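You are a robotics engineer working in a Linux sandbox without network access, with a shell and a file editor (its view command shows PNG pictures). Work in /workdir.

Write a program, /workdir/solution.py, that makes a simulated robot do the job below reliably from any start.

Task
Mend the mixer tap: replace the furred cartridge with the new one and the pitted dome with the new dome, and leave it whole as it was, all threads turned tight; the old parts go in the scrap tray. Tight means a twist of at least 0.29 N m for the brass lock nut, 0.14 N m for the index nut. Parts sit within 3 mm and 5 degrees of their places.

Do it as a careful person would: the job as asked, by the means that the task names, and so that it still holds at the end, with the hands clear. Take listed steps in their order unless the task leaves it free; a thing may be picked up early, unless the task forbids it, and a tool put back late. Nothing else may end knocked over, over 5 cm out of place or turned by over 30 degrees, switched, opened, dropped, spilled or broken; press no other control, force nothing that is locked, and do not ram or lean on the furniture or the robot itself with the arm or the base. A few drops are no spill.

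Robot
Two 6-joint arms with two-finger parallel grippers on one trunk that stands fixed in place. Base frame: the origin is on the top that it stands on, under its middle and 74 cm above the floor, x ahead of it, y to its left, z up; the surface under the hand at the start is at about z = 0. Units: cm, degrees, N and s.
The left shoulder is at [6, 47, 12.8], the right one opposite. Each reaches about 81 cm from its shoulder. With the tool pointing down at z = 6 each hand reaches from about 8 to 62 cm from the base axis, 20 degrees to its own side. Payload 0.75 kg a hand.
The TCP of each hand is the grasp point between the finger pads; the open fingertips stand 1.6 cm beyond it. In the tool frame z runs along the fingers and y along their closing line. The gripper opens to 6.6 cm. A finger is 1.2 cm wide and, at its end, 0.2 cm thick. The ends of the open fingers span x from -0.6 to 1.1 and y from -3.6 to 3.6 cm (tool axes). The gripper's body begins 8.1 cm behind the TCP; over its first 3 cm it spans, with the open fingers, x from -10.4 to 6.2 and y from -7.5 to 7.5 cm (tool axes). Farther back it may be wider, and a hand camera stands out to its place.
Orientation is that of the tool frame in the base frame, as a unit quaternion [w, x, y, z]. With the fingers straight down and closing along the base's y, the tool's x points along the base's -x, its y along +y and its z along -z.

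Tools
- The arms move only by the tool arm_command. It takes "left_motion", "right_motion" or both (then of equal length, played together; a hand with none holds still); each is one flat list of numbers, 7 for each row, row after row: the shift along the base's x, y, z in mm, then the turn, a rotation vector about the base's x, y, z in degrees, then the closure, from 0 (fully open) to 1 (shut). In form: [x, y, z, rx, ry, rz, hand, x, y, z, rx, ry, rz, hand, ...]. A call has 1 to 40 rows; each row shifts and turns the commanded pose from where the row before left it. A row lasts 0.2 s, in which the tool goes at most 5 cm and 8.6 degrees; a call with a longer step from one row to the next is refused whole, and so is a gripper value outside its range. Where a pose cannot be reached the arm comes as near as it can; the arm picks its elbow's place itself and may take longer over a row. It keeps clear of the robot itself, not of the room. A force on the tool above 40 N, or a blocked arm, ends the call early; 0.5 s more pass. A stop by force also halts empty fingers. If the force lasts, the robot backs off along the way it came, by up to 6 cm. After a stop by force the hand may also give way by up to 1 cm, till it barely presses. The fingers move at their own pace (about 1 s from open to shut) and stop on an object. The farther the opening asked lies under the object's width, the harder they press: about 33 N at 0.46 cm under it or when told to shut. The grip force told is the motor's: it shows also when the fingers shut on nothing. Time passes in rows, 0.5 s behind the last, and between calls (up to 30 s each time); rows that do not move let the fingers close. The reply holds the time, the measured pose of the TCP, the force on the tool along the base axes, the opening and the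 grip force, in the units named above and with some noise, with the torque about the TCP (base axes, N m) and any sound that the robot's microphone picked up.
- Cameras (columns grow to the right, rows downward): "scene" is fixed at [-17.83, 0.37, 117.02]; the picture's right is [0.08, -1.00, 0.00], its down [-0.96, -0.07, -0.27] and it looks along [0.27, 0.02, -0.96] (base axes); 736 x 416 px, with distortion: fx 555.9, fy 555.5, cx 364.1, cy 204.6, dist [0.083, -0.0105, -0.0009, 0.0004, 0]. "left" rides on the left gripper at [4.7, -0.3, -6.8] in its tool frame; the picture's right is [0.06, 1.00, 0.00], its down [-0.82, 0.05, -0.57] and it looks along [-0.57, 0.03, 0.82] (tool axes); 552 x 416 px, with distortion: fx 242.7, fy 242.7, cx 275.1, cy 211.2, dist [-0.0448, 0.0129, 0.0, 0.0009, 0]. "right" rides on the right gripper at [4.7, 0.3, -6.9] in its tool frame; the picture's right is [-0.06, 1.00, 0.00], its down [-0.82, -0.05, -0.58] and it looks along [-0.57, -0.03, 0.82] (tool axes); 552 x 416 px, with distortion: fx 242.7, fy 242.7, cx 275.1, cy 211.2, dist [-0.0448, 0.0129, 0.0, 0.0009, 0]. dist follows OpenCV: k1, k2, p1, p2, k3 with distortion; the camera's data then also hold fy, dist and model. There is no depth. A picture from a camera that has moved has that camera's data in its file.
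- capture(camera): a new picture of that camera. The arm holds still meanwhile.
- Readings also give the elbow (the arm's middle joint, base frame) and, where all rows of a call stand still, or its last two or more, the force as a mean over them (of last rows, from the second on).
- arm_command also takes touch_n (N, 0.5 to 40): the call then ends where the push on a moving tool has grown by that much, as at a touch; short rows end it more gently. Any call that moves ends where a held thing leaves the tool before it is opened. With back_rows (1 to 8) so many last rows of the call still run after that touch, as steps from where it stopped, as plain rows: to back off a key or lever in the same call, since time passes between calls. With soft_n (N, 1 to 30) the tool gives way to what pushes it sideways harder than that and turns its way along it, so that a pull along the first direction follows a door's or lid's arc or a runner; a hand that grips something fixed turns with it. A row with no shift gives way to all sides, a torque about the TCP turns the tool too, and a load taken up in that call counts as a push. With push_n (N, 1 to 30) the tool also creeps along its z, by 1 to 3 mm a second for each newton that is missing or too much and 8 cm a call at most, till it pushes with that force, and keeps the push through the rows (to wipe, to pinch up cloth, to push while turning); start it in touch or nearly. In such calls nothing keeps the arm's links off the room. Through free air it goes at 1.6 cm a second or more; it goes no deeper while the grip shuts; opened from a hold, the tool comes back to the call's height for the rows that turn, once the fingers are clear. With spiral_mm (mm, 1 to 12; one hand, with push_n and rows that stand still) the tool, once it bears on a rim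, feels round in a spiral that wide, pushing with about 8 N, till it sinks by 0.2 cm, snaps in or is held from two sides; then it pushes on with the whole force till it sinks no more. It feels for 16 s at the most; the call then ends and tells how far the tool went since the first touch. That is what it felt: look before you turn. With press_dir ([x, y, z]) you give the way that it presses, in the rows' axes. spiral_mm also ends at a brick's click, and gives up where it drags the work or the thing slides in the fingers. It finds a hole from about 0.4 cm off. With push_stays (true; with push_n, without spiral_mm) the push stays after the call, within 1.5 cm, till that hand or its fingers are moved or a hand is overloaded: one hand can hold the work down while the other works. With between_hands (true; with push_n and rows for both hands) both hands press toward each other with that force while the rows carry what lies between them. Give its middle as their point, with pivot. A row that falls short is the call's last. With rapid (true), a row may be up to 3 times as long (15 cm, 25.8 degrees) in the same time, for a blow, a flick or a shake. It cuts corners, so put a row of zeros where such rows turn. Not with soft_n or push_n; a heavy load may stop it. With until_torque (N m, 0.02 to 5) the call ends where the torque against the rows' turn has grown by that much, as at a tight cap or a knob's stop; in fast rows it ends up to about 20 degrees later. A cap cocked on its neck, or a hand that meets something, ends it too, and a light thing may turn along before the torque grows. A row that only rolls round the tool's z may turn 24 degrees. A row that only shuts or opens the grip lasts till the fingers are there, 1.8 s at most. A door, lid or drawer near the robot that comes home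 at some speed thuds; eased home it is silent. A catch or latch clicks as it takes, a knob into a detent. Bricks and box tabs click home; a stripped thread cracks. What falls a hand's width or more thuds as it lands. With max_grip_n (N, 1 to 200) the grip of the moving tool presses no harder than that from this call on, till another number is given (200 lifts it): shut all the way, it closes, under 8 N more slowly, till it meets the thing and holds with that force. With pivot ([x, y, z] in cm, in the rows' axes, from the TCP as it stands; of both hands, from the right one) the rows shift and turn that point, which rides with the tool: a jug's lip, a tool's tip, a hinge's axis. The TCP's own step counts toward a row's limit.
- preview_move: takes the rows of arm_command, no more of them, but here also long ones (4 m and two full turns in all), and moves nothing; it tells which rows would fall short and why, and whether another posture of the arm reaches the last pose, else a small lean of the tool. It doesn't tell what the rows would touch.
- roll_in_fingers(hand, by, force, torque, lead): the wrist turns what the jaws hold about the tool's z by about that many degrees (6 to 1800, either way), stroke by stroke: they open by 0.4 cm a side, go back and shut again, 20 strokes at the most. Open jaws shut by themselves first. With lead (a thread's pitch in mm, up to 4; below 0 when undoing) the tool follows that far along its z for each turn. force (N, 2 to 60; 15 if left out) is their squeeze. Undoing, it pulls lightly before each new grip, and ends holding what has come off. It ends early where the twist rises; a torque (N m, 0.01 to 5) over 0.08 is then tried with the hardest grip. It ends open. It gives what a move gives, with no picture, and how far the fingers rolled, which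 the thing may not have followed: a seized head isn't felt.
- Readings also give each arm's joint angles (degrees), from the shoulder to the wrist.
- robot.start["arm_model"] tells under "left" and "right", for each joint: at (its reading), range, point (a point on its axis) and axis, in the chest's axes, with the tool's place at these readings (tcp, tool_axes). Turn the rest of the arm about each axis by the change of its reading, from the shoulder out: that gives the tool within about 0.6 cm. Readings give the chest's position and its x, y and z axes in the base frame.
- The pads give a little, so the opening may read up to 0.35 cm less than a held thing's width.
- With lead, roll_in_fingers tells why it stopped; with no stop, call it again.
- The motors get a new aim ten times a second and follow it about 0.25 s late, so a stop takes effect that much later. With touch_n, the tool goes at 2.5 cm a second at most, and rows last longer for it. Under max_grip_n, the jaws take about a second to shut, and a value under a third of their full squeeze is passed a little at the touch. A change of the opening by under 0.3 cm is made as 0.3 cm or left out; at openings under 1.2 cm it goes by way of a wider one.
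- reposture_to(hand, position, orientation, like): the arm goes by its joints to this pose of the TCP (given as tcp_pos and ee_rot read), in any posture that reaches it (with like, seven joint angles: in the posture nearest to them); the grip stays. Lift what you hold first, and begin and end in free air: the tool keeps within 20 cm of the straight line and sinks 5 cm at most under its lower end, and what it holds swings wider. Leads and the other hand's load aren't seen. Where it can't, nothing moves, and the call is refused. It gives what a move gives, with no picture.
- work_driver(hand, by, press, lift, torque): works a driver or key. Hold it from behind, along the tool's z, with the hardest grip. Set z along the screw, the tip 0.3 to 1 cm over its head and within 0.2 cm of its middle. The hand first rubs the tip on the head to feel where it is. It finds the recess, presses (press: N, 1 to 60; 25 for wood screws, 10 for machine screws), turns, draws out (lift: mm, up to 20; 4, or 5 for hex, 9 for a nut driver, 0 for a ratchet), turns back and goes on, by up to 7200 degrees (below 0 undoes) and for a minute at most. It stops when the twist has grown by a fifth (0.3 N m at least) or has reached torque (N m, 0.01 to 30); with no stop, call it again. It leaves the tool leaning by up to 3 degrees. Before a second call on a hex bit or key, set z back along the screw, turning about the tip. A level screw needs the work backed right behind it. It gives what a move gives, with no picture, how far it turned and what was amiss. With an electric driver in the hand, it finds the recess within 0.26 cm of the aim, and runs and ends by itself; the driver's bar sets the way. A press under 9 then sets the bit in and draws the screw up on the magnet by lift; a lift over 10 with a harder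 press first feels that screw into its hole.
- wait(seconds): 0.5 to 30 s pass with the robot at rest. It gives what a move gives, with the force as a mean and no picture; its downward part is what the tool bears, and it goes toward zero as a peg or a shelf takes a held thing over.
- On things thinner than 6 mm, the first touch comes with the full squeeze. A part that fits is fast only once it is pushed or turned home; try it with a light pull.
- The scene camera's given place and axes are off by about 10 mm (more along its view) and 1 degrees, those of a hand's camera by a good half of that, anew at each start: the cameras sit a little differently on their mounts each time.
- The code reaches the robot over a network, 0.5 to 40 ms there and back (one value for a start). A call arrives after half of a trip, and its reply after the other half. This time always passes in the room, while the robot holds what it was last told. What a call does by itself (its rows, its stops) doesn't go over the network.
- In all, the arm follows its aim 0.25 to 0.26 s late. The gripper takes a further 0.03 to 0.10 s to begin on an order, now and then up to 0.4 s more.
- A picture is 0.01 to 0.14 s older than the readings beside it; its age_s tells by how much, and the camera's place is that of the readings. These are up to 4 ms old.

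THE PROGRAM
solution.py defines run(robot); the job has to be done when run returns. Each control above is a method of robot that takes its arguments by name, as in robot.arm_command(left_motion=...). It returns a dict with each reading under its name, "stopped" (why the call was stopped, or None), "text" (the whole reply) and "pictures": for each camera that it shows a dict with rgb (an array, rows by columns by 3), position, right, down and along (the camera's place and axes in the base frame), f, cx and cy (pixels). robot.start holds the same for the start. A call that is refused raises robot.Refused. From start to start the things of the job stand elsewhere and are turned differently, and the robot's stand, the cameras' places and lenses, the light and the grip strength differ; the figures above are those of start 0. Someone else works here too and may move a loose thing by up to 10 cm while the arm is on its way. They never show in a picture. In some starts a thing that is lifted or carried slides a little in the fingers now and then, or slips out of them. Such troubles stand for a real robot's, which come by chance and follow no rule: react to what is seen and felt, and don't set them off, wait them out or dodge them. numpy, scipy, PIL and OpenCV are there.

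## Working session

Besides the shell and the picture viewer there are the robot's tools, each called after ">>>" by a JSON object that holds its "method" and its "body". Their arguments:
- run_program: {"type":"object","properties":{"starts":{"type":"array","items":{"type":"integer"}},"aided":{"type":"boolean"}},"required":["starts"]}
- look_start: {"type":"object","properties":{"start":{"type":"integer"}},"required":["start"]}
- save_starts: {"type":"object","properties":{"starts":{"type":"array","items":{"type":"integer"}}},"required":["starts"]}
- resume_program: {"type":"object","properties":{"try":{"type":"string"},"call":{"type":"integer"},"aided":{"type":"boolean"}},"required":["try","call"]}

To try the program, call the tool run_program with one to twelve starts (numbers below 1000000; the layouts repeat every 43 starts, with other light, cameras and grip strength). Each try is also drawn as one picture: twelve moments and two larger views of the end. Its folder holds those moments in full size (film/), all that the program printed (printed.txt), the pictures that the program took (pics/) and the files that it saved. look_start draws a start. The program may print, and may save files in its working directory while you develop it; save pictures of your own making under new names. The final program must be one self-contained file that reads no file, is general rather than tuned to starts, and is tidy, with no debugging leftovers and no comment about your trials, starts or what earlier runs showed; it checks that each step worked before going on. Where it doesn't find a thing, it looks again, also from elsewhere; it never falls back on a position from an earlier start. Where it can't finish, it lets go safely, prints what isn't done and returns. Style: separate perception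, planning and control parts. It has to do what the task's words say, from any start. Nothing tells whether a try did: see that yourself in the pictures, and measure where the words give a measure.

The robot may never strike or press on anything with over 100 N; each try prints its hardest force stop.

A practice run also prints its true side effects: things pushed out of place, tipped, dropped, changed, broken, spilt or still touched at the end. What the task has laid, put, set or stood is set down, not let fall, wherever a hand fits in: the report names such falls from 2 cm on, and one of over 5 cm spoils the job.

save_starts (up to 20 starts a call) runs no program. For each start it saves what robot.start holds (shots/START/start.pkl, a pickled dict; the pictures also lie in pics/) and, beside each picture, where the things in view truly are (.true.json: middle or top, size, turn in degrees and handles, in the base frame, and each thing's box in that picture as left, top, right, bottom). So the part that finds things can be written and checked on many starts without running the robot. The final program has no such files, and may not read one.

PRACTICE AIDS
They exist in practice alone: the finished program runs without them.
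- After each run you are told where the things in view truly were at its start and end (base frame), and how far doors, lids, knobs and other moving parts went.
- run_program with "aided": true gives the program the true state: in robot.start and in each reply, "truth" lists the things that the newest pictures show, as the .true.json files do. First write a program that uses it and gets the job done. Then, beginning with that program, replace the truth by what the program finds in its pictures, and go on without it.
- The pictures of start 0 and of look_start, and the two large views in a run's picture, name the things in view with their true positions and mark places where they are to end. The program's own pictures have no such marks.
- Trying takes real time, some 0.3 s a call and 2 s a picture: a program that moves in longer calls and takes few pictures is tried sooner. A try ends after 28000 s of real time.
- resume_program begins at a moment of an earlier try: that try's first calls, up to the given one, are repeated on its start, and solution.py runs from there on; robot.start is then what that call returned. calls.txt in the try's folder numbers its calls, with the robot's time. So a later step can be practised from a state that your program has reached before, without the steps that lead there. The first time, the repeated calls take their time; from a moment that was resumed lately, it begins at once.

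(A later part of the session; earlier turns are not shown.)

>>> {"method": "run_program", "body": {"starts": [447,430,434,438,439,416,426,432,433,445,448,423], "aided": true}}

```text
start 447: the program ran to its end; ended at 1630 s after 1308 calls; force stops 0; side effects: none; picture: runs/081_start447/film.png
truly, at the start (base frame, cm): new cartridge middle [9.0, -14.7, 5.0], turned 160.0 degrees; new dome middle [39.2, 4.0, 2.2], turned -30.0 degrees; tap lever middle [22.3, 3.0, 19.0], turned -150.0 degrees; index nut middle [24.0, 0.0, 20.5], turned -150.0 degrees; pitted dome middle [24.0, 0.0, 15.1], turned -150.0 degrees; mixer scrap top [22.6, -31.4, 0.4], turned -107.0 degrees; scrap tray middle [22.6, -31.4, 1.3], turned -107.0 degrees; tap leaflet middle [54.7, 31.4, 13.3], turned -92.0 degrees; large float middle [5.0, -24.0, 1.3], turned -79.0 degrees
truly, at the end (base frame, cm): new cartridge middle [24.0, 0.0, 15.6], turned 145.0 degrees; new dome middle [24.0, 0.0, 15.1], turned 0.0 degrees; tap lever middle [22.3, 2.9, 19.0], turned -150.0 degrees; index nut middle [24.0, 0.0, 20.5], turned 47.0 degrees; furred cartridge middle [20.5, -27.3, 5.4], turned -145.0 degrees; pitted dome middle [24.0, -33.9, 2.6], turned 166.0 degrees; mixer scrap top [22.6, -31.4, 0.4], turned -107.0 degrees; scrap tray middle [22.6, -31.4, 1.3], turned -107.0 degrees; tap leaflet middle [54.7, 31.4, 13.3], turned -92.0 degrees; easing oil cap middle [66.0, -58.0, 15.2], turned -103.0 degrees
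Test drop; trying again.
The lock nut is tightened to about 0.47 N m.
The index nut is tightened to about 0.26 N m.
The tap is mended.

start 430: the program ran to its end; ended at 1552 s after 1316 calls; force stops 0; side effects: none; picture: runs/081_start430/film.png
truly, at the start (base frame, cm): new cartridge middle [7.4, -9.0, 5.0], turned -125.0 degrees; new dome middle [33.2, -14.1, 2.2], turned -94.0 degrees; tap lever middle [17.3, -2.0, 19.0], turned -150.0 degrees; index nut middle [19.0, -5.0, 20.5], turned -150.0 degrees; pitted dome middle [19.0, -5.0, 15.1], turned -150.0 degrees; mixer scrap top [26.5, -38.0, 0.4], turned -91.0 degrees; tap leaflet middle [41.9, 30.2, 13.3], turned -86.0 degrees; scrap tray middle [26.5, -38.0, 1.3], turned -91.0 degrees
truly, at the end (base frame, cm): new cartridge middle [19.0, -5.0, 15.6], turned -111.0 degrees; new dome middle [19.0, -5.1, 15.1], turned -94.0 degrees; tap lever middle [17.2, -2.1, 19.0], turned -148.0 degrees; index nut middle [19.0, -5.0, 20.5], turned -66.0 degrees; furred cartridge middle [23.4, -34.7, 5.4], turned 179.0 degrees; pitted dome middle [28.6, -40.3, 2.6], turned 179.0 degrees; mixer scrap top [26.5, -38.0, 0.4], turned -91.0 degrees; tap leaflet middle [41.9, 30.2, 13.3], turned -86.0 degrees; scrap tray middle [26.5, -38.0, 1.3], turned -91.0 degrees; easing oil cap middle [61.0, -63.0, 15.2], turned -103.0 degrees; tap grease lid middle [59.0, -50.0, 4.2], turned -86.0 degrees; tap grease tub middle [59.0, -50.0, 2.4], turned -86.0 degrees
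Test drop; trying again.
The lock nut is not where it was; trying again.
The lock nut is tightened to about 0.70 N m.
The index nut is tightened to about 0.28 N m.
The tap is mended.

start 434: the program ran to its end; ended at 1635 s after 1408 calls; force stops 0; side effects: none; picture: runs/081_start434/film.png
truly, at the start (base frame, cm): new cartridge middle [51.4, -23.1, 5.0], turned -119.0 degrees; new dome middle [10.9, -18.7, 2.2], turned -50.0 degrees; tap lever middle [27.3, -2.0, 19.0], turned -150.0 degrees; index nut middle [29.0, -5.0, 20.5], turned -150.0 degrees; pitted dome middle [29.0, -5.0, 15.1], turned -150.0 degrees; mixer scrap top [24.8, -37.7, 0.4], turned -87.0 degrees; tap leaflet middle [41.5, 27.5, 13.3], turned -83.0 degrees; scrap tray middle [24.8, -37.7, 1.3], turned -87.0 degrees; large float middle [10.0, -29.0, 1.3], turned -79.0 degrees
truly, at the end (base frame, cm): new cartridge middle [29.0, -5.0, 15.6], turned -89.0 degrees; new dome middle [29.0, -5.0, 15.1], turned -64.0 degrees; tap lever middle [27.3, -2.1, 19.0], turned -149.0 degrees; index nut middle [29.0, -5.0, 20.5], turned -91.0 degrees; furred cartridge middle [27.3, -34.7, 5.4], turned -166.0 degrees; pitted dome middle [22.9, -40.1, 2.6], turned -166.0 degrees; mixer scrap top [24.8, -37.7, 0.4], turned -87.0 degrees; tap leaflet middle [41.5, 27.5, 13.3], turned -83.0 degrees; scrap tray middle [24.8, -37.7, 1.3], turned -87.0 degrees; large float middle [10.0, -29.0, 1.3], turned -79.0 degrees
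Test drop; trying again.
The lock nut is tightened to about 0.60 N m.
The lever doesn't point the way it did; trying again.
The index nut is tightened to about 0.22 N m.
The tap is mended.

start 438: the program ran to its end; ended at 1339 s after 1213 calls; force stops 0; side effects: none; picture: runs/081_start438/film.png
truly, at the start (base frame, cm): new cartridge middle [27.8, -16.5, 5.0], turned 59.0 degrees; new dome middle [16.4, -16.8, 2.2], turned -107.0 degrees; tap lever middle [22.3, -2.0, 19.0], turned -150.0 degrees; index nut middle [24.0, -5.0, 20.5], turned -150.0 degrees; pitted dome middle [24.0, -5.0, 15.1], turned -150.0 degrees; mixer scrap top [32.2, -35.4, 0.4], turned -73.0 degrees; tap leaflet middle [48.2, 34.5, 13.3], turned -86.0 degrees; scrap tray middle [32.2, -35.4, 1.3], turned -73.0 degrees; large float middle [5.0, -29.0, 1.3], turned -79.0 degrees
truly, at the end (base frame, cm): new dome middle [23.9, -5.0, 15.1], turned -137.0 degrees; tap lever middle [22.2, -2.1, 19.0], turned -149.0 degrees; index nut middle [24.0, -5.0, 20.5], turned -82.0 degrees; furred cartridge middle [28.7, -32.9, 5.4], turned 168.0 degrees; pitted dome middle [35.3, -36.5, 2.6], turned -161.0 degrees; mixer scrap top [32.2, -35.4, 0.4], turned -73.0 degrees; tap leaflet middle [48.2, 34.5, 13.3], turned -86.0 degrees; scrap tray middle [32.2, -35.4, 1.3], turned -73.0 degrees; easing oil cap middle [66.0, -63.0, 15.2], turned -103.0 degrees
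The part left the fingers; trying again.
The lock nut is tightened to about 0.65 N m.
The new dome is not where it was; trying again.
The index nut is tightened to about 0.33 N m.
The tap is mended.

start 439: the program ran to its end; ended at 1631 s after 1296 calls; force stops 0; side effects: none; picture: runs/081_start439/film.png
truly, at the start (base frame, cm): new cartridge middle [31.4, -18.4, 5.0], turned 125.0 degrees; new dome middle [49.3, -12.5, 2.2], turned -105.0 degrees; tap lever middle [32.3, -2.0, 19.0], turned -150.0 degrees; index nut middle [34.0, -5.0, 20.5], turned -150.0 degrees; pitted dome middle [34.0, -5.0, 15.1], turned -150.0 degrees; mixer scrap top [37.1, -37.9, 0.4], turned -97.0 degrees; large float middle [15.0, -29.0, 1.3], turned -79.0 degrees; scrap tray middle [37.1, -37.9, 1.3], turned -97.0 degrees
truly, at the end (base frame, cm): new cartridge middle [34.0, -5.0, 15.6], turned 66.0 degrees; new dome middle [34.0, -5.0, 15.1], turned -30.0 degrees; tap lever middle [32.1, -2.1, 19.0], turned -147.0 degrees; index nut middle [34.0, -5.0, 20.5], turned -72.0 degrees; furred cartridge middle [34.2, -34.4, 5.4], turned 147.0 degrees; pitted dome middle [38.8, -40.3, 2.6], turned -167.0 degrees; mixer scrap top [37.2, -37.9, 0.4], turned -97.0 degrees; scrap tray middle [37.2, -37.9, 1.3], turned -97.0 degrees; large float middle [15.0, -29.0, 1.3], turned -79.0 degrees
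Test drop; trying again.
The lock nut is tightened to about 0.64 N m.
The index nut is tightened to about 0.26 N m.
The tap is mended.

start 416: the program ran to its end; ended at 1649 s after 1292 calls; force stops 0; side effects: none; picture: runs/081_start416/film.png
truly, at the start (base frame, cm): new cartridge middle [9.2, 4.0, 5.0], turned -66.0 degrees; new dome middle [28.1, -11.6, 2.2], turned 166.0 degrees; tap lever middle [17.3, 3.0, 19.0], turned -150.0 degrees; index nut middle [19.0, 0.0, 20.5], turned -150.0 degrees; pitted dome middle [19.0, 0.0, 15.1], turned -150.0 degrees; mixer scrap top [14.0, -26.3, 0.4], turned -114.0 degrees; scrap tray middle [14.0, -26.3, 1.3], turned -114.0 degrees; tap leaflet middle [51.3, 29.3, 13.3], turned -101.0 degrees; large float middle [0.0, -24.0, 1.3], turned -79.0 degrees
truly, at the end (base frame, cm): new cartridge middle [19.0, 0.0, 15.6], turned -22.0 degrees; new dome middle [19.0, 0.1, 15.1], turned -119.0 degrees; tap lever middle [17.4, 3.0, 19.0], turned -152.0 degrees; index nut middle [19.0, 0.0, 20.5], turned -60.0 degrees; furred cartridge middle [12.6, -22.1, 5.4], turned -150.0 degrees; pitted dome middle [15.3, -29.3, 2.6], turned -104.0 degrees; mixer scrap top [14.0, -26.3, 0.4], turned -114.0 degrees; easing oil cap middle [61.0, -58.0, 15.2], turned -103.0 degrees; tap leaflet middle [51.3, 29.3, 13.3], turned -101.0 degrees; tap grease lid middle [59.0, -45.0, 4.2], turned -86.0 degrees; scrap tray middle [14.0, -26.3, 1.3], turned -114.0 degrees; easing oil can middle [61.0, -58.0, 8.0], turned -103.0 degrees; tap grease tub middle [59.0, -45.0, 2.4], turned -86.0 degrees
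Test drop; trying again.
The lock nut is tightened to about 0.57 N m.
The index nut is tightened to about 0.23 N m.
The tap is mended.

start 426: the program ran to its end; ended at 2957 s after 1627 calls; force stops 0; side effects: none; picture: runs/081_start426/film.png
truly, at the start (base frame, cm): new cartridge middle [39.3, -4.2, 5.0], turned -111.0 degrees; new dome middle [19.3, -14.5, 2.2], turned -105.0 degrees; tap lever middle [12.3, 3.0, 19.0], turned -150.0 degrees; index nut middle [14.0, 0.0, 20.5], turned -150.0 degrees; pitted dome middle [14.0, 0.0, 15.1], turned -150.0 degrees; mixer scrap top [17.3, -27.2, 0.4], turned 95.0 degrees; tap leaflet middle [37.4, 37.1, 13.3], turned -83.0 degrees; scrap tray middle [17.3, -27.2, 1.3], turned 95.0 degrees; tap grease lid middle [54.0, -45.0, 4.2], turned -86.0 degrees
truly, at the end (base frame, cm): new cartridge middle [39.3, -4.2, 5.0], turned -111.0 degrees; new dome middle [19.3, -14.5, 2.2], turned -105.0 degrees; tap lever middle [25.2, 11.3, 1.7], turned 125.0 degrees; furred cartridge middle [14.0, 0.0, 15.6], turned -150.0 degrees; pitted dome middle [14.0, 0.0, 15.1], turned -150.0 degrees; mixer scrap top [17.3, -27.2, 0.4], turned 95.0 degrees; tap leaflet middle [37.4, 37.1, 13.3], turned -83.0 degrees; scrap tray middle [17.3, -27.2, 1.3], turned 95.0 degrees
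Test drop; trying again.
The fingers can't get at the lever; trying again.
The fingers can't get at the lever; trying again.
The fingers can't get at the lever; trying again.
The fingers can't get at the lever; trying again.
The lever is not to be seen; trying again.
Stopped: the arm was stopped on its way. Not done: taking off the lever, scrapping the pitted dome, taking off the lock nut, scrapping the furred cartridge, fitting the new cartridge, tightening the lock nut, fitting the new dome, fitting the lever, tightening the index nut, checking the scrap tray.
In bringing the hand clear: a pose is out of reach.
In bringing the hand clear: the arm was stopped on its way.

start 432: the program ran to its end; ended at 1643 s after 1319 calls; force stops 0; side effects: none; picture: runs/081_start432/film.png
truly, at the start (base frame, cm): new cartridge middle [11.9, 0.1, 5.0], turned -48.0 degrees; new dome middle [20.5, -13.2, 2.2], turned -108.0 degrees; tap lever middle [22.3, 3.0, 19.0], turned -150.0 degrees; index nut middle [24.0, 0.0, 20.5], turned -150.0 degrees; pitted dome middle [24.0, 0.0, 15.1], turned -150.0 degrees; mixer scrap top [32.3, -31.6, 0.4], turned -84.0 degrees; tap leaflet middle [42.8, 39.8, 13.3], turned -92.0 degrees; scrap tray middle [32.3, -31.6, 1.3], turned -84.0 degrees; large float middle [5.0, -24.0, 1.3], turned -79.0 degrees
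truly, at the end (base frame, cm): new cartridge middle [24.0, 0.0, 15.6], turned -18.0 degrees; new dome middle [24.1, 0.0, 15.1], turned 56.0 degrees; tap lever middle [22.3, 3.0, 19.0], turned -150.0 degrees; index nut middle [24.0, 0.0, 20.5], turned -78.0 degrees; furred cartridge middle [28.9, -28.8, 5.4], turned -165.0 degrees; pitted dome middle [34.8, -33.4, 2.6], turned -164.0 degrees; mixer scrap top [32.3, -31.6, 0.4], turned -84.0 degrees; tap leaflet middle [42.8, 39.8, 13.3], turned -92.0 degrees; scrap tray middle [32.3, -31.6, 1.3], turned -84.0 degrees; easing oil cap middle [66.0, -58.0, 15.2], turned -103.0 degrees
Test drop; trying again.
The lock nut is tightened to about 0.58 N m.
The index nut is not where it was; trying again.
The index nut is tightened to about 0.36 N m.
The tap is mended.

start 433: the program ran to its end; ended at 1529 s after 1287 calls; force stops 0; side effects: none; picture: runs/081_start433/film.png
truly, at the start (base frame, cm): new cartridge middle [9.5, -6.8, 5.0], turned 159.0 degrees; new dome middle [29.1, -22.3, 2.2], turned -59.0 degrees; tap lever middle [17.3, -2.0, 19.0], turned -150.0 degrees; index nut middle [19.0, -5.0, 20.5], turned -150.0 degrees; pitted dome middle [19.0, -5.0, 15.1], turned -150.0 degrees; mixer scrap top [26.9, -38.0, 0.4], turned -81.0 degrees; scrap tray middle [26.9, -38.0, 1.3], turned -81.0 degrees; tap leaflet middle [45.7, 16.8, 13.3], turned -91.0 degrees; easing oil cap middle [61.0, -63.0, 15.2], turned -103.0 degrees; tap grease lid middle [59.0, -50.0, 4.2], turned -86.0 degrees
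truly, at the end (base frame, cm): new cartridge middle [19.0, -5.1, 15.6], turned -126.0 degrees; new dome middle [19.0, -5.1, 15.1], turned -29.0 degrees; tap lever middle [17.3, -2.0, 19.0], turned -151.0 degrees; index nut middle [19.0, -5.0, 20.5], turned -57.0 degrees; furred cartridge middle [23.5, -35.3, 5.4], turned 151.0 degrees; pitted dome middle [29.2, -39.7, 2.6], turned 106.0 degrees; mixer scrap top [27.0, -38.0, 0.4], turned -81.0 degrees; scrap tray middle [27.0, -38.0, 1.3], turned -81.0 degrees; easing oil cap middle [61.0, -63.0, 15.2], turned -103.0 degrees; tap grease lid middle [59.0, -50.0, 4.2], turned -86.0 degrees; tap leaflet middle [45.7, 16.8, 13.3], turned -91.0 degrees; tap grease tub middle [59.0, -50.0, 2.4], turned -86.0 degrees
Test drop; trying again.
The lock nut is tightened to about 0.54 N m.
The index nut is tightened to about 0.24 N m.
The tap is mended.

start 445: the program ran to its end; ended at 1728 s after 1423 calls; force stops 0; side effects: none; picture: runs/081_start445/film.png
truly, at the start (base frame, cm): new cartridge middle [45.6, -14.6, 5.0], turned 138.0 degrees; new dome middle [54.7, -16.0, 2.2], turned -122.0 degrees; tap lever middle [27.3, -2.0, 19.0], turned -150.0 degrees; index nut middle [29.0, -5.0, 20.5], turned -150.0 degrees; pitted dome middle [29.0, -5.0, 15.1], turned -150.0 degrees; mixer scrap top [27.2, -37.7, 0.4], turned -83.0 degrees; scrap tray middle [27.2, -37.7, 1.3], turned -83.0 degrees; large float middle [10.0, -29.0, 1.3], turned -79.0 degrees
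truly, at the end (base frame, cm): new cartridge middle [29.0, -5.0, 15.6], turned 157.0 degrees; new dome middle [29.0, -4.9, 15.1], turned -91.0 degrees; tap lever middle [27.2, -2.1, 19.0], turned -148.0 degrees; index nut middle [29.0, -5.0, 20.5], turned -88.0 degrees; furred cartridge middle [29.8, -34.2, 5.4], turned -167.0 degrees; pitted dome middle [25.3, -40.1, 2.6], turned -167.0 degrees; mixer scrap top [27.2, -37.7, 0.4], turned -83.0 degrees; scrap tray middle [27.2, -37.7, 1.3], turned -83.0 degrees; large float middle [10.0, -29.0, 1.3], turned -79.0 degrees
Test drop; trying again.
The lock nut is tightened to about 0.63 N m.
The lever doesn't point the way it did; trying again.
The index nut is tightened to about 0.23 N m.
The tap is mended.

start 448: the program ran to its end; ended at 1520 s after 1288 calls; force stops 0; side effects: none; picture: runs/081_start448/film.png
truly, at the start (base frame, cm): new cartridge middle [9.7, -7.3, 5.0], turned 177.0 degrees; new dome middle [18.0, -16.5, 2.2], turned 10.0 degrees; tap lever middle [22.3, -2.0, 19.0], turned -150.0 degrees; index nut middle [24.0, -5.0, 20.5], turned -150.0 degrees; pitted dome middle [24.0, -5.0, 15.1], turned -150.0 degrees; mixer scrap top [34.0, -30.9, 0.4], turned -67.0 degrees; scrap tray middle [34.0, -30.9, 1.3], turned -67.0 degrees; tap leaflet middle [54.0, 27.5, 13.3], turned -106.0 degrees
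truly, at the end (base frame, cm): new cartridge middle [24.0, -4.9, 15.6], turned 162.0 degrees; new dome middle [24.0, -5.1, 15.1], turned -154.0 degrees; tap lever middle [22.3, -2.0, 19.0], turned -151.0 degrees; index nut middle [24.0, -5.0, 20.5], turned -83.0 degrees; furred cartridge middle [35.6, -26.7, 5.4], turned -150.0 degrees; pitted dome middle [32.8, -33.8, 2.6], turned 121.0 degrees; mixer scrap top [34.0, -31.0, 0.4], turned -66.0 degrees; scrap tray middle [34.0, -31.0, 1.3], turned -66.0 degrees; tap leaflet middle [54.0, 27.5, 13.3], turned -106.0 degrees; easing oil cap middle [66.0, -63.0, 15.2], turned -103.0 degrees
Test drop; trying again.
The lock nut is tightened to about 0.57 N m.
The index nut is tightened to about 0.25 N m.
The tap is mended.

start 423: the program ran to its end; ended at 1310 s after 1142 calls; force stops 0; side effects: none; picture: runs/081_start423/film.png
truly, at the start (base frame, cm): new cartridge middle [24.1, -12.5, 5.0], turned -162.0 degrees; new dome middle [41.9, -0.7, 2.2], turned -167.0 degrees; tap lever middle [17.3, 3.0, 19.0], turned -150.0 degrees; index nut middle [19.0, 0.0, 20.5], turned -150.0 degrees; pitted dome middle [19.0, 0.0, 15.1], turned -150.0 degrees; mixer scrap top [13.2, -26.3, 0.4], turned -76.0 degrees; tap leaflet middle [40.1, 38.6, 13.3], turned -103.0 degrees; scrap tray middle [13.2, -26.3, 1.3], turned -76.0 degrees; tap grease lid middle [59.0, -45.0, 4.2], turned -86.0 degrees
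truly, at the end (base frame, cm): new dome middle [19.0, -0.1, 15.1], turned -138.0 degrees; tap lever middle [17.3, 3.0, 19.0], turned -151.0 degrees; index nut middle [19.0, 0.0, 20.5], turned -62.0 degrees; furred cartridge middle [15.7, -22.7, 5.4], turned -165.0 degrees; pitted dome middle [12.0, -29.0, 2.6], turned -161.0 degrees; tap leaflet middle [40.1, 38.6, 13.3], turned -103.0 degrees; easing oil cap middle [61.0, -58.0, 15.2], turned -103.0 degrees; tap grease lid middle [59.0, -45.0, 4.2], turned -86.0 degrees; easing oil can middle [61.0, -58.0, 8.0], turned -103.0 degrees; scrap tray middle [13.2, -26.3, 1.3], turned -76.0 degrees; tap grease tub middle [59.0, -45.0, 2.4], turned -86.0 degrees
Test drop; trying again.
The lock nut is tightened to about 0.57 N m.
The index nut is tightened to about 0.26 N m.
The tap is mended.
```

```bash
cd /workdir; cp solution_v4.py solution.py; cd runs; for s in 447 430 434 438 439 416 432 433 445 448 423; do echo == $s; grep -E "LEFTDROP|USE|no left|TROUBLE" 081_start$s/log.txt | cut -c1-120 | tr '\n' ';' | sed 's/  */ /g'; echo; grep -A3 "> mount lever" 081_start$s/log.txt | grep plan_put | cut -c1-150;  grep "inspect -> True lever" 081_start$s/log.txt | tail -1 | cut -c1-120; done; echo; grep -n -A150 LEFTDROP 081_start426/log.txt | cut -c1-220 | head -170
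```

```text
== 447
 215 LEFTDROP lever [ 9.12 11.02 1.07]; 255 USE left; 366 USE right; 907 USE left; 977 USE right;
 939   plan_put [24.14  0.02 17.3 ] 119.38 -> [24.14  0.02 17.3 ]/119
 944    inspect -> True lever hold [-0.38 -0.02  1.68] pitch -9.4 s0.71 TRUE [24.08  0.11 22.  ] tilt 1 err [-0.06  0.06
== 430
 218 LEFTDROP lever [ 9. 11.19 1.09]; 289 USE left; 405 USE right; 720 !! TROUBLE in grip the lock nut is not where it was p [ 40.29 -24.7 6.08] w 6.37; 978 USE left;1034 USE right;
1005   plan_put [19.03 -5.19 17.3 ] 120.86 -> [19.03 -5.19 17.3 ]/121
1010    inspect -> True lever hold [ 0.61 -0.01  1.84] pitch 19.7 s0.63 TRUE [18.98 -5.06 21.7 ] tilt 2 err [-0.09  0.08
== 434
 236 LEFTDROP lever [ 9.1 11.07 1.01]; 282 USE left; 396 USE right; 981 USE left;1029 USE right;1059 !! TROUBLE in sits the lever doesn't point the way it did p [29.16 -4.84 21.94] w 6.05;
1003   plan_put [28.92 -5.19 17.3 ] 120.10 -> [28.92 -5.19 17.3 ]/120
1099   plan_put [28.92 -5.19 17.3 ] 120.10 -> [28.92 -5.19 17.3 ]/120
1104    inspect -> True lever hold [ 0.   -0.02  1.87] pitch -0.1 s0.64 TRUE [28.98 -4.96 22.2 ] tilt 0 err [ 0.02 -0.07
== 438
 790 !! TROUBLE in grip the new dome is not where it was p [ 16.41 -16.93 6.34] w 6.36;
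 877   plan_put [23.91 -4.86 17.3 ] 119.61 -> [23.91 -4.86 17.3 ]/120
 910    inspect -> True lever hold [-0.   -0.01  2.02] pitch 0.5 s0.61 TRUE [24.02 -4.99 21.1 ] tilt 1 err [-0.    0.   
== 439
 237 LEFTDROP lever [ 8.9 10.97 0.62]; 283 USE left; 404 USE right; 947 USE left;1015 USE right;
 974   plan_put [33.88 -4.53 17.3 ] 121.43 -> [33.88 -4.53 17.3 ]/121
 979    inspect -> True lever hold [0.89 0.   1.68] pitch 29.5 s0.67 TRUE [34.13 -4.93 22.  ] tilt 1 err [-0.07  0.01 -0
== 416
 226 LEFTDROP lever [35.96 2.99 0.92]; 276 USE left; 430 USE right; 974 USE left;1038 USE right;
1001   plan_put [18.97 -0.26 17.3 ] 119.50 -> [18.97 -0.26 17.3 ]/120
1006    inspect -> True lever hold [ 0.01 -0.01  2.2 ] pitch 1.8 s0.67 TRUE [19.12 -0.05 21.9 ] tilt 1 err [-0.05 -0.01 
== 432
 235 LEFTDROP lever [ 9.11 11.04 0.99]; 279 USE left; 385 USE right; 946 USE left;1007 USE right;1043 !! TROUBLE in grip the index nut is not where it was p [ 36.08 -15. 5.63] w 3.95;
 975   plan_put [24.12  0.12 17.3 ] 119.49 -> [24.12  0.12 17.3 ]/119
 981    inspect -> True lever hold [0.28 0.   1.87] pitch 10.1 s0.63 TRUE [24.22 -0.19 21.2 ] tilt 1 err [-0.08  0.09 -0
== 433
 229 LEFTDROP lever [ 9.01 10.88 1.05]; 300 USE left; 408 USE right; 970 USE left;1035 USE right;
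 996   plan_put [18.94 -4.92 17.3 ] 119.22 -> [18.94 -4.92 17.3 ]/119
1001    inspect -> True lever hold [-0.59 -0.01  1.77] pitch -18.6 s0.70 TRUE [18.87 -5.12 21.7 ] tilt 2 err [-0.02  0. 
== 445
 244 LEFTDROP lever [ 9.13 10.91 0.53]; 318 USE left; 439 USE right;1009 USE left;1070 !! TROUBLE in sits the lever doesn't point the way it did p [28.94 -4.55 22.4 ] w 6.02;1074 USE right;
1037   plan_put [28.98 -4.67 17.3 ] 121.44 -> [28.98 -4.67 17.3 ]/121
1118   plan_put [28.98 -4.67 17.3 ] 121.44 -> [28.98 -4.67 17.3 ]/121
1123    inspect -> True lever hold [ 0.08 -0.02  1.72] pitch 0.2 s0.63 TRUE [28.98 -5.06 22.2 ] tilt 0 err [ 0.06  0.05 
== 448
 224 LEFTDROP lever [ 9. 10.73 1.15]; 265 USE left; 383 USE right; 938 USE left; 997 USE right;
 963   plan_put [23.99 -4.82 17.3 ] 119.52 -> [23.99 -4.82 17.3 ]/120
 968    inspect -> True lever hold [-0.57 -0.03  1.62] pitch -19.5 s0.69 TRUE [23.97 -5.02 22.  ] tilt 1 err [-0.02 -0.0
== 423
 222 LEFTDROP lever [ 9.06 -6.97 1.33];
 840   plan_put [18.99 -0.35 17.3 ] 119.45 -> [18.99 -0.35 17.3 ]/119
 845    inspect -> True lever hold [-0.16 -0.02  1.99] pitch 0.4 s0.66 TRUE [19.02  0.11 21.7 ] tilt 1 err [-0.01 -0.01 

47: 250  LEFTDROP lever [22.62  8.67  1.56]
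48- 252  > free_hand
49- 255  > pick lever
50- 255   > stand_up lever
51- 255    > locate lever
52- 255     > seek_fallen lever [22.62  8.68  0.  ]/0
53- 259      areas [] largest 48
54- 259      find_covered [28] []
55- 263      areas [] largest 48
56- 263      find_covered [29] []
57- 267      areas [] largest 48
58- 267      find_covered [30] []
59- 271      areas [] largest 48
60- 271      find_covered [31] []
61- 282      areas [1.9, 10.8] largest 48
62- 282      find_covered [32, 33, 34] [(4.1, -4.4), (22.8, 8.8)]
63- 292      find_fallen [35, 36] [22.78  8.78  0.  ] [22.53  8.95 -0.25]/34 s0.58 all ['0.58', '0.34', '0.21', '0.27'] mid [22.53  8.95  0.95] [([25.2, 11.3, 1.7], 0)] 10s OK
64- 292   plan_pick left lever [22.53  8.95 -0.25]/34 -> [22.53  8.95  1.75]/y-121/t0 room -1.4
65- 292   USE left
66- 299   fit_fingers . 6.61 -> 1.00
67- 299   > calibrate [13.99 -0.32  0.  ]/-1 0.30 pitted dome 12.90
68- 314    fit_tap [., ., .] pitted dome 12.90 -> None [1, 1, 1, 1] q 4 [ 0.42  0.16 -0.01  0.15 -0.24  1.82 -0.14  0.15 -0.2  -0.17 -0.28 -0.21] [13.94 -0.19 -0.71]
69- 314       find 38 pitted dome [[13.94 -0.19 12.92]/-1 s0.53]
70- 314       find 39 pitted dome [[13.98 -0.16 12.86]/-1 s0.53]
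71- 314       find 40 pitted dome [[13.98 -0.25 12.72]/-1 s0.60]
72- 314       find 41 pitted dome [[13.91 -0.31 12.75]/-1 s0.66]
73- 314    fit_tap [., ., .] pitted dome 12.90 -> None [2, 2, 3, 2] q 9 [-0.68  0.58 -0.47  2.23  0.2   3.71 -0.13  0.16 -0.18 -0.3  -0.32 -0.21] [13.98 -0.11  0.03]
74- 314    fit_tap [., ., .] pitted dome 12.90 -> None [2, 2, 3, 2] q 9 [-0.88  0.47 -0.39  2.47  0.28  3.83 -0.13  0.16 -0.18 -0.3  -0.32 -0.21] [13.98 -0.01 -0.26]
75- 334    fit_tap [., ., .] pitted dome 12.90 1.50 9 -> None [2, 2, 3, 2, 4, 3, 2, 3, 3, 3] q 26 [-0.91  0.47 -0.42  2.58  0.51  4.18 -0.12  0.17 -0.16 -0.4  -0.37 -0.21] [13.97  0.11 -0.48]
76- 334    fit_tap [., ., .] pitted dome 12.90 0.80 3 -> None [2, 2, 3, 2, 4, 3, 2, 3, 3, 3] q 26 [-0.92  0.5  -0.45  2.6   0.53  4.19 -0.12  0.17 -0.16 -0.4  -0.37 -0.21] [13.97  0.11 -0.5 ]
77- 334   swing -0.21 -> None
78- 334   > stand_up lever
79- 334    > locate lever
80- 334     > seek_fallen lever [22.53  8.95 -0.25]/34
81- 334      > seek_standing lever [22.53  8.95 -0.25]/34
82- 338          find 48 lever [[ 52.71 -45.51   0.01]/-39 s0.30, [ 54.51 -51.53   0.  ]/73 s0.29, [50.7   4.14 -0.01]/146 s0.24]
83- 341          find 49 lever [[ 18.96 -17.34  -0.02]/-143 s0.44, [35.34 15.65 -0.  ]/-22 s0.32, [35.56 15.56  0.  ]/-22 s0.31]
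84- 344          find 50 lever [[10.11  2.85 -0.01]/-63 s0.41, [-2.35 -8.37  0.  ]/-116 s0.31, [ -4.13 -11.27   0.  ]/-110 s0.24]
85- 347          find 51 lever [[22.5   8.88 -0.01]/34 s0.59, [10.39  5.22 -0.02]/-59 s0.46, [ -4.22 -10.31   0.01]/-116 s0.30]
86- 350          find 52 lever [[-12.26 -12.48   0.02]/31 s0.35, [ 6.38  3.64 -0.  ]/-56 s0.28, [ 56.72 -50.05   0.01]/139 s0.25]
87- 354          find 53 lever [[ 8.5   1.39 -0.01]/-55 s0.33, [32.47 16.28  0.  ]/114 s0.33, [32.49 16.28 -0.  ]/114 s0.33]
88- 357          find 54 lever [[22.49  9.19 -0.03]/54 s0.39, [11.17 -5.33 -0.  ]/111 s0.27, [ 18.76 -15.13  -0.  ]/103 s0.22]
89- 360          find 55 lever [[22.43  9.29 -0.02]/33 s0.62, [32.43 16.6  -0.02]/100 s0.35, [36.37 13.75 -0.  ]/102 s0.23]
90- 363          find 56 lever [[42.95 12.66 -0.01]/131 s0.16, [35.6  16.01 -0.  ]/95 s0.15, [35.5  16.33 -0.  ]/94 s0.14]
91- 364          find 57 lever [[ 53.02 -45.74   0.  ]/-48 s0.32, [10.85 14.98 -0.  ]/-92 s0.28, [35.75 -5.96  0.01]/-108 s0.23]
92- 364     USE right
93- 366     > seek_fallen lever [22.53  8.95 -0.25]/34
94- 370      areas [] largest 48
95- 370      find_covered [58] []
96- 374      areas [] largest 48
97- 374      find_covered [59] []
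98- 378      areas [] largest 48
99- 378      find_covered [60] []
100- 382      areas [] largest 48
101- 382      find_covered [61] []
102- 391      areas [1.8, 10.6] largest 48
103- 391      find_covered [62, 63, 64] [(4.1, -4.5), (22.8, 8.7)]
104- 400      find_fallen [65, 66] [22.82  8.75  0.  ] [22.5   8.94 -0.16]/33 s0.58 all ['0.58', '0.35', '0.25', '0.21'] mid [22.5   8.94  1.04] [([25.2, 11.3, 1.7], 0)] 8s OK
105- 400   plan_pick right lever [22.5   8.94 -0.16]/33 -> [22.5   8.94  1.84]/y58/t20 room -0.2
106- 400   !! TROUBLE in pick the fingers can't get at the lever p [22.75  8.43  8.32] w 6.54
107- 400  > pick lever
108- 400   > stand_up lever
109- 400    > locate lever
110- 400     > seek_fallen lever [22.5   8.94 -0.16]/33
111- 405      areas [] largest 48
112- 405      find_covered [67] []
113- 410      areas [] largest 48
114- 410      find_covered [68] []
115- 414      areas [] largest 48
116- 414      find_covered [69] []
117- 418      areas [] largest 48
118- 418      find_covered [70] []
119- 430      areas [1.7, 11.0] largest 48
120- 430      find_covered [71, 72, 73] [(4.1, -4.4), (22.8, 8.8)]
121- 439      find_fallen [74, 75] [22.77  8.77  0.  ] [22.55  9.   -0.34]/34 s0.58 all ['0.58', '0.37', '0.24', '0.26'] mid [22.55  9.    0.86] [([25.2, 11.3, 1.7], 0)] 8s OK
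122- 439   plan_pick left lever [22.55  9.   -0.34]/34 -> [22.55  9.    1.66]/y-121/t0 room -1.6
123- 439   USE left
124- 442   > stand_up lever
125- 442    > locate lever
126- 442     > seek_fallen lever [22.55  9.   -0.34]/34
127- 442      > seek_standing lever [22.55  9.   -0.34]/34
128- 446          find 76 lever [[ 54.55 -51.82   0.01]/72 s0.28, [50.91  3.9  -0.02]/146 s0.23, [47.13  6.59  0.02]/-31 s0.21]
129- 449          find 77 lever [[ 19.01 -17.42  -0.01]/-143 s0.48, [35.42 16.71 -0.01]/-29 s0.27, [10.92 -2.36 -0.  ]/-94 s0.23]
130- 452          find 78 lever [[10.12  2.89 -0.  ]/-62 s0.43, [-2.54 -8.71  0.  ]/-115 s0.30, [ -6.75 -14.95   0.01]/52 s0.24]
131- 455          find 79 lever [[22.49  8.81 -0.02]/33 s0.57, [10.4   5.21 -0.03]/-59 s0.47, [ -4.54 -10.87   0.01]/-115 s0.29]
132- 458          find 80 lever [[-12.17 -12.46   0.02]/31 s0.32, [6.53 3.75 0.  ]/-50 s0.30, [-8.41 -9.5  -0.  ]/-133 s0.29]
133- 461          find 81 lever [[32.7  16.09 -0.  ]/115 s0.31, [32.72 16.08  0.  ]/115 s0.30, [ 8.56  1.4  -0.02]/-48 s0.30]
134- 465          find 82 lever [[22.48  9.22 -0.02]/35 s0.49, [11.25 -5.07  0.01]/111 s0.26, [53.65  2.69  0.01]/150 s0.21]
135- 468          find 83 lever [[22.51  9.29 -0.  ]/34 s0.61, [32.47 16.57 -0.03]/101 s0.36, [36.37 13.76 -0.  ]/102 s0.22]
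136- 471          find 84 lever [[35.53 18.03  0.  ]/96 s0.18, [36.07 18.1  -0.01]/106 s0.17, [35.49 18.09  0.01]/96 s0.17]
137- 472          find 85 lever [[ 53.04 -45.73   0.  ]/-48 s0.32, [10.86 14.97 -0.  ]/-92 s0.28, [35.72 -5.98  0.01]/-108 s0.23]
138- 472     USE right
139- 474     > seek_fallen lever [22.55  9.   -0.34]/34
140- 478      areas [] largest 48
141- 478      find_covered [86] []
142- 481      areas [] largest 48
143- 481      find_covered [87] []
144- 485      areas [] largest 48
145- 485      find_covered [88] []
146- 488      areas [] largest 48
147- 488      find_covered [89] []
148- 499      areas [2.0, 13.4] largest 48
149- 499      find_covered [90, 91, 92] [(4.1, -4.4), (23.0, 9.0)]
150- 518      find_fallen [94, 95, 96] [ 4.15 -4.4   0.  ] [ 6.93 -1.18  2.07]/side172 s0.20 all ['0.14', '0.15', '0.20', '0.20'] mid [ 5.75 -1.01  2.07] [([25.2, 11.3, 1.7], 0)] 11s NO
151- 518      > seek_standing lever [22.55  9.   -0.34]/34
152- 522          find 97 lever [[22.59  8.79 -0.  ]/34 s0.49, [31.02 16.25 -0.01]/103 s0.17, [ 8.24  8.27 -0.03]/119 s0.17]
153- 531      find_fallen [98, 99] [22.59  8.79  0.  ] [22.5   8.95 -0.14]/33 s0.56 all ['0.56', '0.31', '0.21', '0.27'] mid [22.5   8.95  1.06] [([25.2, 11.3, 1.7], 0)] 7s OK
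154- 531   plan_pick right lever [22.5   8.95 -0.14]/33 -> [22.5   8.95  1.86]/y58/t20 room -0.1
155- 531   !! TROUBLE in pick the fingers can't get at the lever p [22.55  8.83  8.99] w 6.54
156- 531  > free_hand
157- 535  > pick lever
158- 535   > stand_up lever
159- 535    > locate lever
160- 535     > seek_fallen lever [22.5   8.95 -0.14]/33
161- 540      areas [] largest 48
162- 540      find_covered [100] []
163- 543      areas [] largest 48
164- 543      find_covered [101] []
165- 547      areas [] largest 48
166- 547      find_covered [102] []
167- 550      areas [] largest 48
168- 550      find_covered [103] []
169- 561      areas [1.9, 11.2] largest 48
170- 561      find_covered [104, 105, 106] [(4.1, -4.4), (22.8, 8.7)]
171- 570      find_fallen [107, 108] [22.81  8.74  0.  ] [22.53  8.96 -0.23]/34 s0.57 all ['0.57', '0.35', '0.23', '0.20'] mid [22.53  8.96  0.97] [([25.2, 11.3, 1.7], 0)] 8s OK
172- 570   plan_pick left lever [22.53  8.96 -0.23]/34 -> [22.53  8.96  1.77]/y-121/t0 room -1.6
173- 570   USE left
174- 572   > stand_up lever
175- 572    > locate lever
176- 572     > seek_fallen lever [22.53  8.96 -0.23]/34
177- 572      > seek_standing lever [22.53  8.96 -0.23]/34
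178- 576          find 109 lever [[ 54.74 -52.09   0.01]/82 s0.30, [ 54.58 -51.72   0.01]/73 s0.29, [50.8   4.   -0.01]/146 s0.22]
179- 579          find 110 lever [[ 19.04 -17.33  -0.  ]/158 s0.43, [35.55 15.6  -0.  ]/-23 s0.32, [35.74 15.52 -0.  ]/-22 s0.30]
180- 582          find 111 lever [[10.23  3.06 -0.  ]/-65 s0.40, [-2.31 -8.27  0.01]/-115 s0.32, [ -5.09 -12.78   0.01]/-115 s0.26]
181- 585          find 112 lever [[22.49  8.87 -0.02]/33 s0.57, [10.33  5.2  -0.01]/-59 s0.48, [14.35 -1.8  -0.01]/119 s0.28]
182- 588          find 113 lever [[-12.33 -12.53   0.02]/34 s0.33, [6.49 3.82 0.01]/-50 s0.31, [-8.48 -9.47 -0.  ]/-132 s0.30]
183- 592          find 114 lever [[ 8.53  1.36 -0.01]/-48 s0.32, [32.72 16.08 -0.  ]/115 s0.30, [32.36 16.26  0.  ]/111 s0.30]
184- 595          find 115 lever [[22.44  9.23 -0.04]/56 s0.38, [53.34  2.38 -0.  ]/145 s0.22, [11.21 -4.97 -0.01]/117 s0.21]
185- 598          find 116 lever [[22.44  9.36 -0.01]/33 s0.61, [32.42 16.66 -0.02]/100 s0.35, [36.29 13.76 -0.  ]/101 s0.22]
186- 601          find 117 lever [[42.98 12.57 -0.01]/131 s0.16, [35.7  15.52 -0.01]/95 s0.14, [40.6  14.74  0.02]/105 s0.12]
187- 602          find 118 lever [[ 53.02 -45.73   0.  ]/-48 s0.32, [10.87 15.02 -0.  ]/-92 s0.28, [35.74 -5.97  0.01]/-108 s0.24]
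188- 602     USE right
189- 604     > seek_fallen lever [22.53  8.96 -0.23]/34
190- 608      areas [] largest 48
191- 608      find_covered [119] []
192- 611      areas [] largest 48
193- 611      find_covered [120] []
194- 614      areas [] largest 48
195- 614      find_covered [121] []
196- 617      areas [] largest 48
197- 617      find_covered [122] []
```

View /workdir/runs/081_start426/film.png

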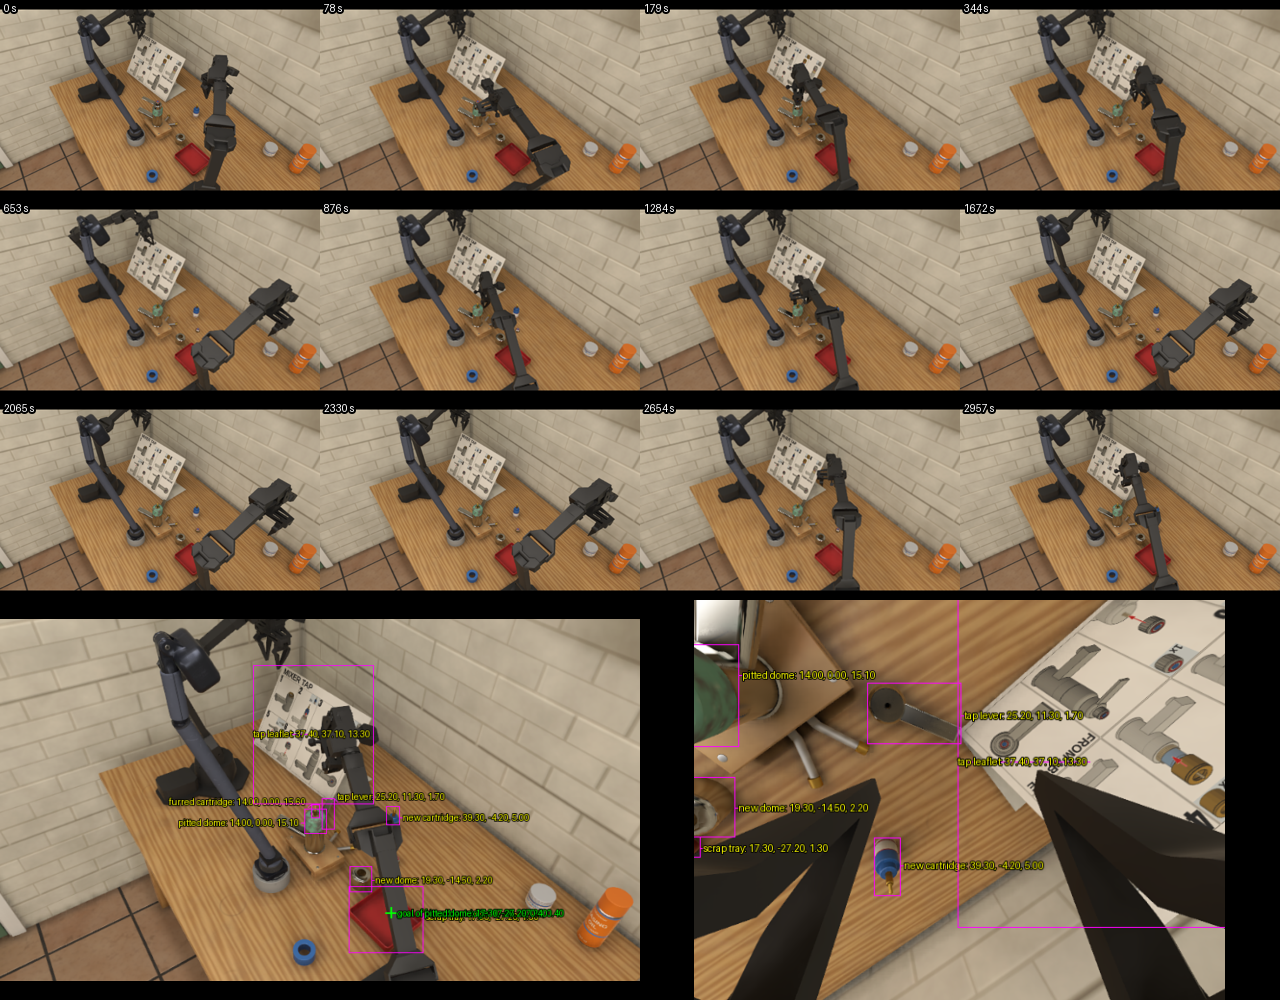

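```bash
cd /workdir/runs/081_start426; grep -n -E "TEXT|TROUBLE" log.txt | cut -c1-330; tail -12 log.txt | cut -c1-250; tail -12 steps.txt | cut -c1-220; sed -n 40,47p log.txt | cut -c1-200; grep -n "Part(" ../../dev/p1_see.py; grep -n -A12 "^class Part\|^Part =" ../../dev/p1_see.py
```

```text
44: 240   TEXT arm_command ['heard: pop']
106: 400   !! TROUBLE in pick the fingers can't get at the lever p [22.75  8.43  8.32] w 6.54
155: 531   !! TROUBLE in pick the fingers can't get at the lever p [22.55  8.83  8.99] w 6.54
202: 638   !! TROUBLE in pick the fingers can't get at the lever p [22.46  8.67  8.54] w 6.54
251: 764   !! TROUBLE in pick the fingers can't get at the lever p [22.72  8.36  8.8 ] w 6.54
298: 873   !! TROUBLE in pick the fingers can't get at the lever p [22.85  8.38  8.79] w 6.54
347:1000   !! TROUBLE in pick the fingers can't get at the lever p [22.8   8.34  9.11] w 6.54
394:1105   !! TROUBLE in pick the fingers can't get at the lever p [22.68  8.23  8.39] w 6.54
443:1234   !! TROUBLE in pick the fingers can't get at the lever p [22.82  8.94  8.43] w 6.54
490:1339   !! TROUBLE in pick the fingers can't get at the lever p [22.53  8.34  9.13] w 6.54
537:1464     !! TROUBLE in locate the lever is not to be seen p [22.84  9.26  8.4 ] w 6.54
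588:1619      TEXT arm_command ['right hand out of reach, approached as far as the arm can: row 1 (row 1: the arm is stretched; short by 0.8 cm and 0.0 degrees)']
589:1619      !! TROUBLE in seek_fallen the arm was stopped on its way p [23.86  8.05  8.47] w 6.54
591:1624  !! TROUBLE in free_hand a pose is out of reach p [24.02  8.72 23.17] w 6.54
592:1627 TEXT arm_command ['right hand out of reach, approached as far as the arm can: row 3 (row 3: joint 3 at its end (1 is at the shoulder); short by 1.6 cm and 4.0 degrees)']
1581      find_covered [370] []
1590      areas [1.7, 13.3] largest 48
1590      find_covered [371, 372, 373] [(4.1, -4.4), (23.0, 9.1)]
1610      find_fallen [375, 376, 377] [ 4.09 -4.44  0.  ] [ 7.32 -0.94  2.42]/side179 s0.21 all ['0.15', '0.16', '0.18', '0.21'] mid [ 6.12 -0.91  2.42] [([25.2, 11.3, 1.7], 0)] 11s NO
1610      > seek_standing lever [22.56  9.04 -0.33]/34
1614          find 378 lever [[22.5   8.86 -0.01]/33 s0.49, [31.29 16.16 -0.01]/-135 s0.22, [ 8.05  7.86 -0.02]/117 s0.19]
1619      TEXT arm_command ['right hand out of reach, approached as far as the arm can: row 1 (row 1: the arm is stretched; short by 0.8 cm and 0.0 degrees)']
1619      !! TROUBLE in seek_fallen the arm was stopped on its way p [23.86  8.05  8.47] w 6.54
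1619 > free_hand
1624  !! TROUBLE in free_hand a pose is out of reach p [24.02  8.72 23.17] w 6.54
1627 TEXT arm_command ['right hand out of reach, approached as far as the arm can: row 3 (row 3: joint 3 at its end (1 is at the shoulder); short by 1.6 cm and 4.0 degrees)']
1627 END t 2956.8 real 2716 cpu 739 mem 236
1615 r look_at/go/glide/travel [24.42  8.22 24.03] j6 98 F [ -4.5 -12.5  -6.5] tw 0.08 w 6.54 lag [ 0.21 -2.39  2.2  -0.62 -1.92  0.53]
1616 r look_at/go/glide/travel [23.91  8.05  8.83] j6 99 F [-2.4 -8.5 -1.6] tw 0.10 w 6.54 lag [ 0.4  -5.22  8.13 -0.39 -4.98  0.16]
1617 r look_at/look/picture/rest [23.91  8.06  8.83] j6 99 F [-2.6 -8.3  0.1] tw 0.08 w 6.54 lag [ 0.4  -5.23  8.14 -0.4  -4.96  0.16]
1619 r look_at/go/glide/travel [23.86  8.05  8.47] j6 99 F [-0.5 -0.6 -0.3] tw 0.10 w 6.54 lag [ -0.03 -27.04  19.14  -0.14 -16.18  -0.78]
1620 r free_hand/let_go/release/relax [23.89  8.3   9.51] j6 99 F [ 0.5  1.6 -2.5] tw 0.09 w 6.54 lag [ 0.11 -1.57  1.71  0.18 -0.41 -0.08]
1621 r let_go/release/open/rest [23.88  8.3   9.51] j6 99 F [ 0.9  0.9 -1.9] tw 0.06 w 6.54 lag [ 0.1  -1.57  1.71  0.18 -0.42 -0.08]
1622 r free_hand/go/glide/travel [24.08  9.23 25.82] j6 100 F [-2.5 -7.6 -9.9] tw -0.03 w 6.54 lag [ -0.11 -16.83  31.96  -0.07 -15.89  -1.07]
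1623 r stand_clear/free_hand/go/anchor [23.76  8.21 19.44] j6 100 F [0.5 4.4 2.6] tw 0.04 w 6.54 lag [ 0.05 -4.41  7.01 -0.21 -3.78 -0.03]
1624 r free_hand/go/glide/travel [24.02  8.72 23.17] j6 100 F [ 0.2  2.  -3.3] tw -0.10 w 6.54 lag [ -0.29 -18.48  31.31  -0.17 -17.78  -1.02]
1625 r stand_clear/let_go/release/relax [24.02  8.69 23.83] j6 100 F [2.6 7.1 6.3] tw -0.01 w 6.54 lag [-0.04 -0.46 -1.4   0.09  0.55 -0.03]
1626 r let_go/release/open/rest [24.02  8.69 23.83] j6 100 F [2.2 6.8 6.5] tw -0.02 w 6.54 lag [-0.04 -0.46 -1.4   0.09  0.55 -0.03]
1627 r retreat/go/glide/travel [24.01  8.9  25.16] j6 100 F [-0.2 -0.9 -4. ] tw 0.09 w 6.54 lag [ -0.35 -28.5   34.94   0.09 -31.32  -0.96]
 210   > grip_on_tap lever 119.71
 217    see_on_tap lever -> [13.97 -0.35 17.28]/118 s0.55 TRUE [14.03  0.01 17.3 ] tilt 0 err [-0.04 -0.04 -0.02]
 230    slide [13.99 -0.32 19.3 ]/y-240/t0 4.00 -> -0.22 p [14.15 -0.38 19.08] F [1.1 8.6 3.2]
 238    close 30.00 -> 4.33
 240   TEXT arm_command ['heard: pop']
 243   slide [13.91 -0.22 20.61]/y-240/t1 30.00 -> -0.07 p [13.97 -0.19 20.67] F [ -1.5 -10.1  -5.6]
 246   inspect -> True lever hold [ 0.17 -0.02  1.77] pitch 0.5 s0.61 TRUE [14.03  0.01 21.4 ] tilt 0 err [ 0.05  0.01 -0.01]
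 250  LEFTDROP lever [22.62  8.67  1.56]
217:INDEX_NUT = Part("index nut", Shape([
220:LEVER = Part("lever", Shape([
223:LOCK_NUT = Part("lock nut", Shape([
226:OLD_DOME = Part("pitted dome", dome_shape("green", "green"), seat=12.9, grip=3.0, width=5.35)
227:NEW_DOME = Part("new dome", dome_shape(None, "grey", bore=1.3), seat=12.9, grip=3.0, width=5.35)
228:OLD_CARTRIDGE = Part("furred cartridge", cartridge_shape(None, "brass"), seat=10.6, grip=5.5, width=3.37)
229:NEW_CARTRIDGE = Part("new cartridge", cartridge_shape("blue", None), seat=10.6, grip=5.5, width=3.37)
209:class Part:
210-    """A part of the tap: how high its foot sits on the tap, and where and how wide it is gripped."""
211-
212-    def __init__(self, name, shape, seat, grip, width):
213-        self.name, self.shape, self.seat, self.grip, self.width = name, shape, seat, grip, width
214-        self.opening = min(MAX_OPENING, width + 1.7)
215-
216-
217-INDEX_NUT = Part("index nut", Shape([
218-    (0.3, 0, True, None), (1.2, 0, True, None), *shoulder(1.2, 1.6, 0.3, None, 2), (0.9, 1.6, True, "red"),
219-    (0.65, 1.6, True, None), (0.48, 1.6, True, "blue"), (0, 1.6, False, None)]), seat=19.7, grip=2.0, width=2.3)
220-LEVER = Part("lever", Shape([
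221-    (0.5, 0, True, None), (2.18, 0, True, None), *shoulder(2.18, 2.4, 0.4, None, 2), (1.85, 2.4, True, "mirror"),
```

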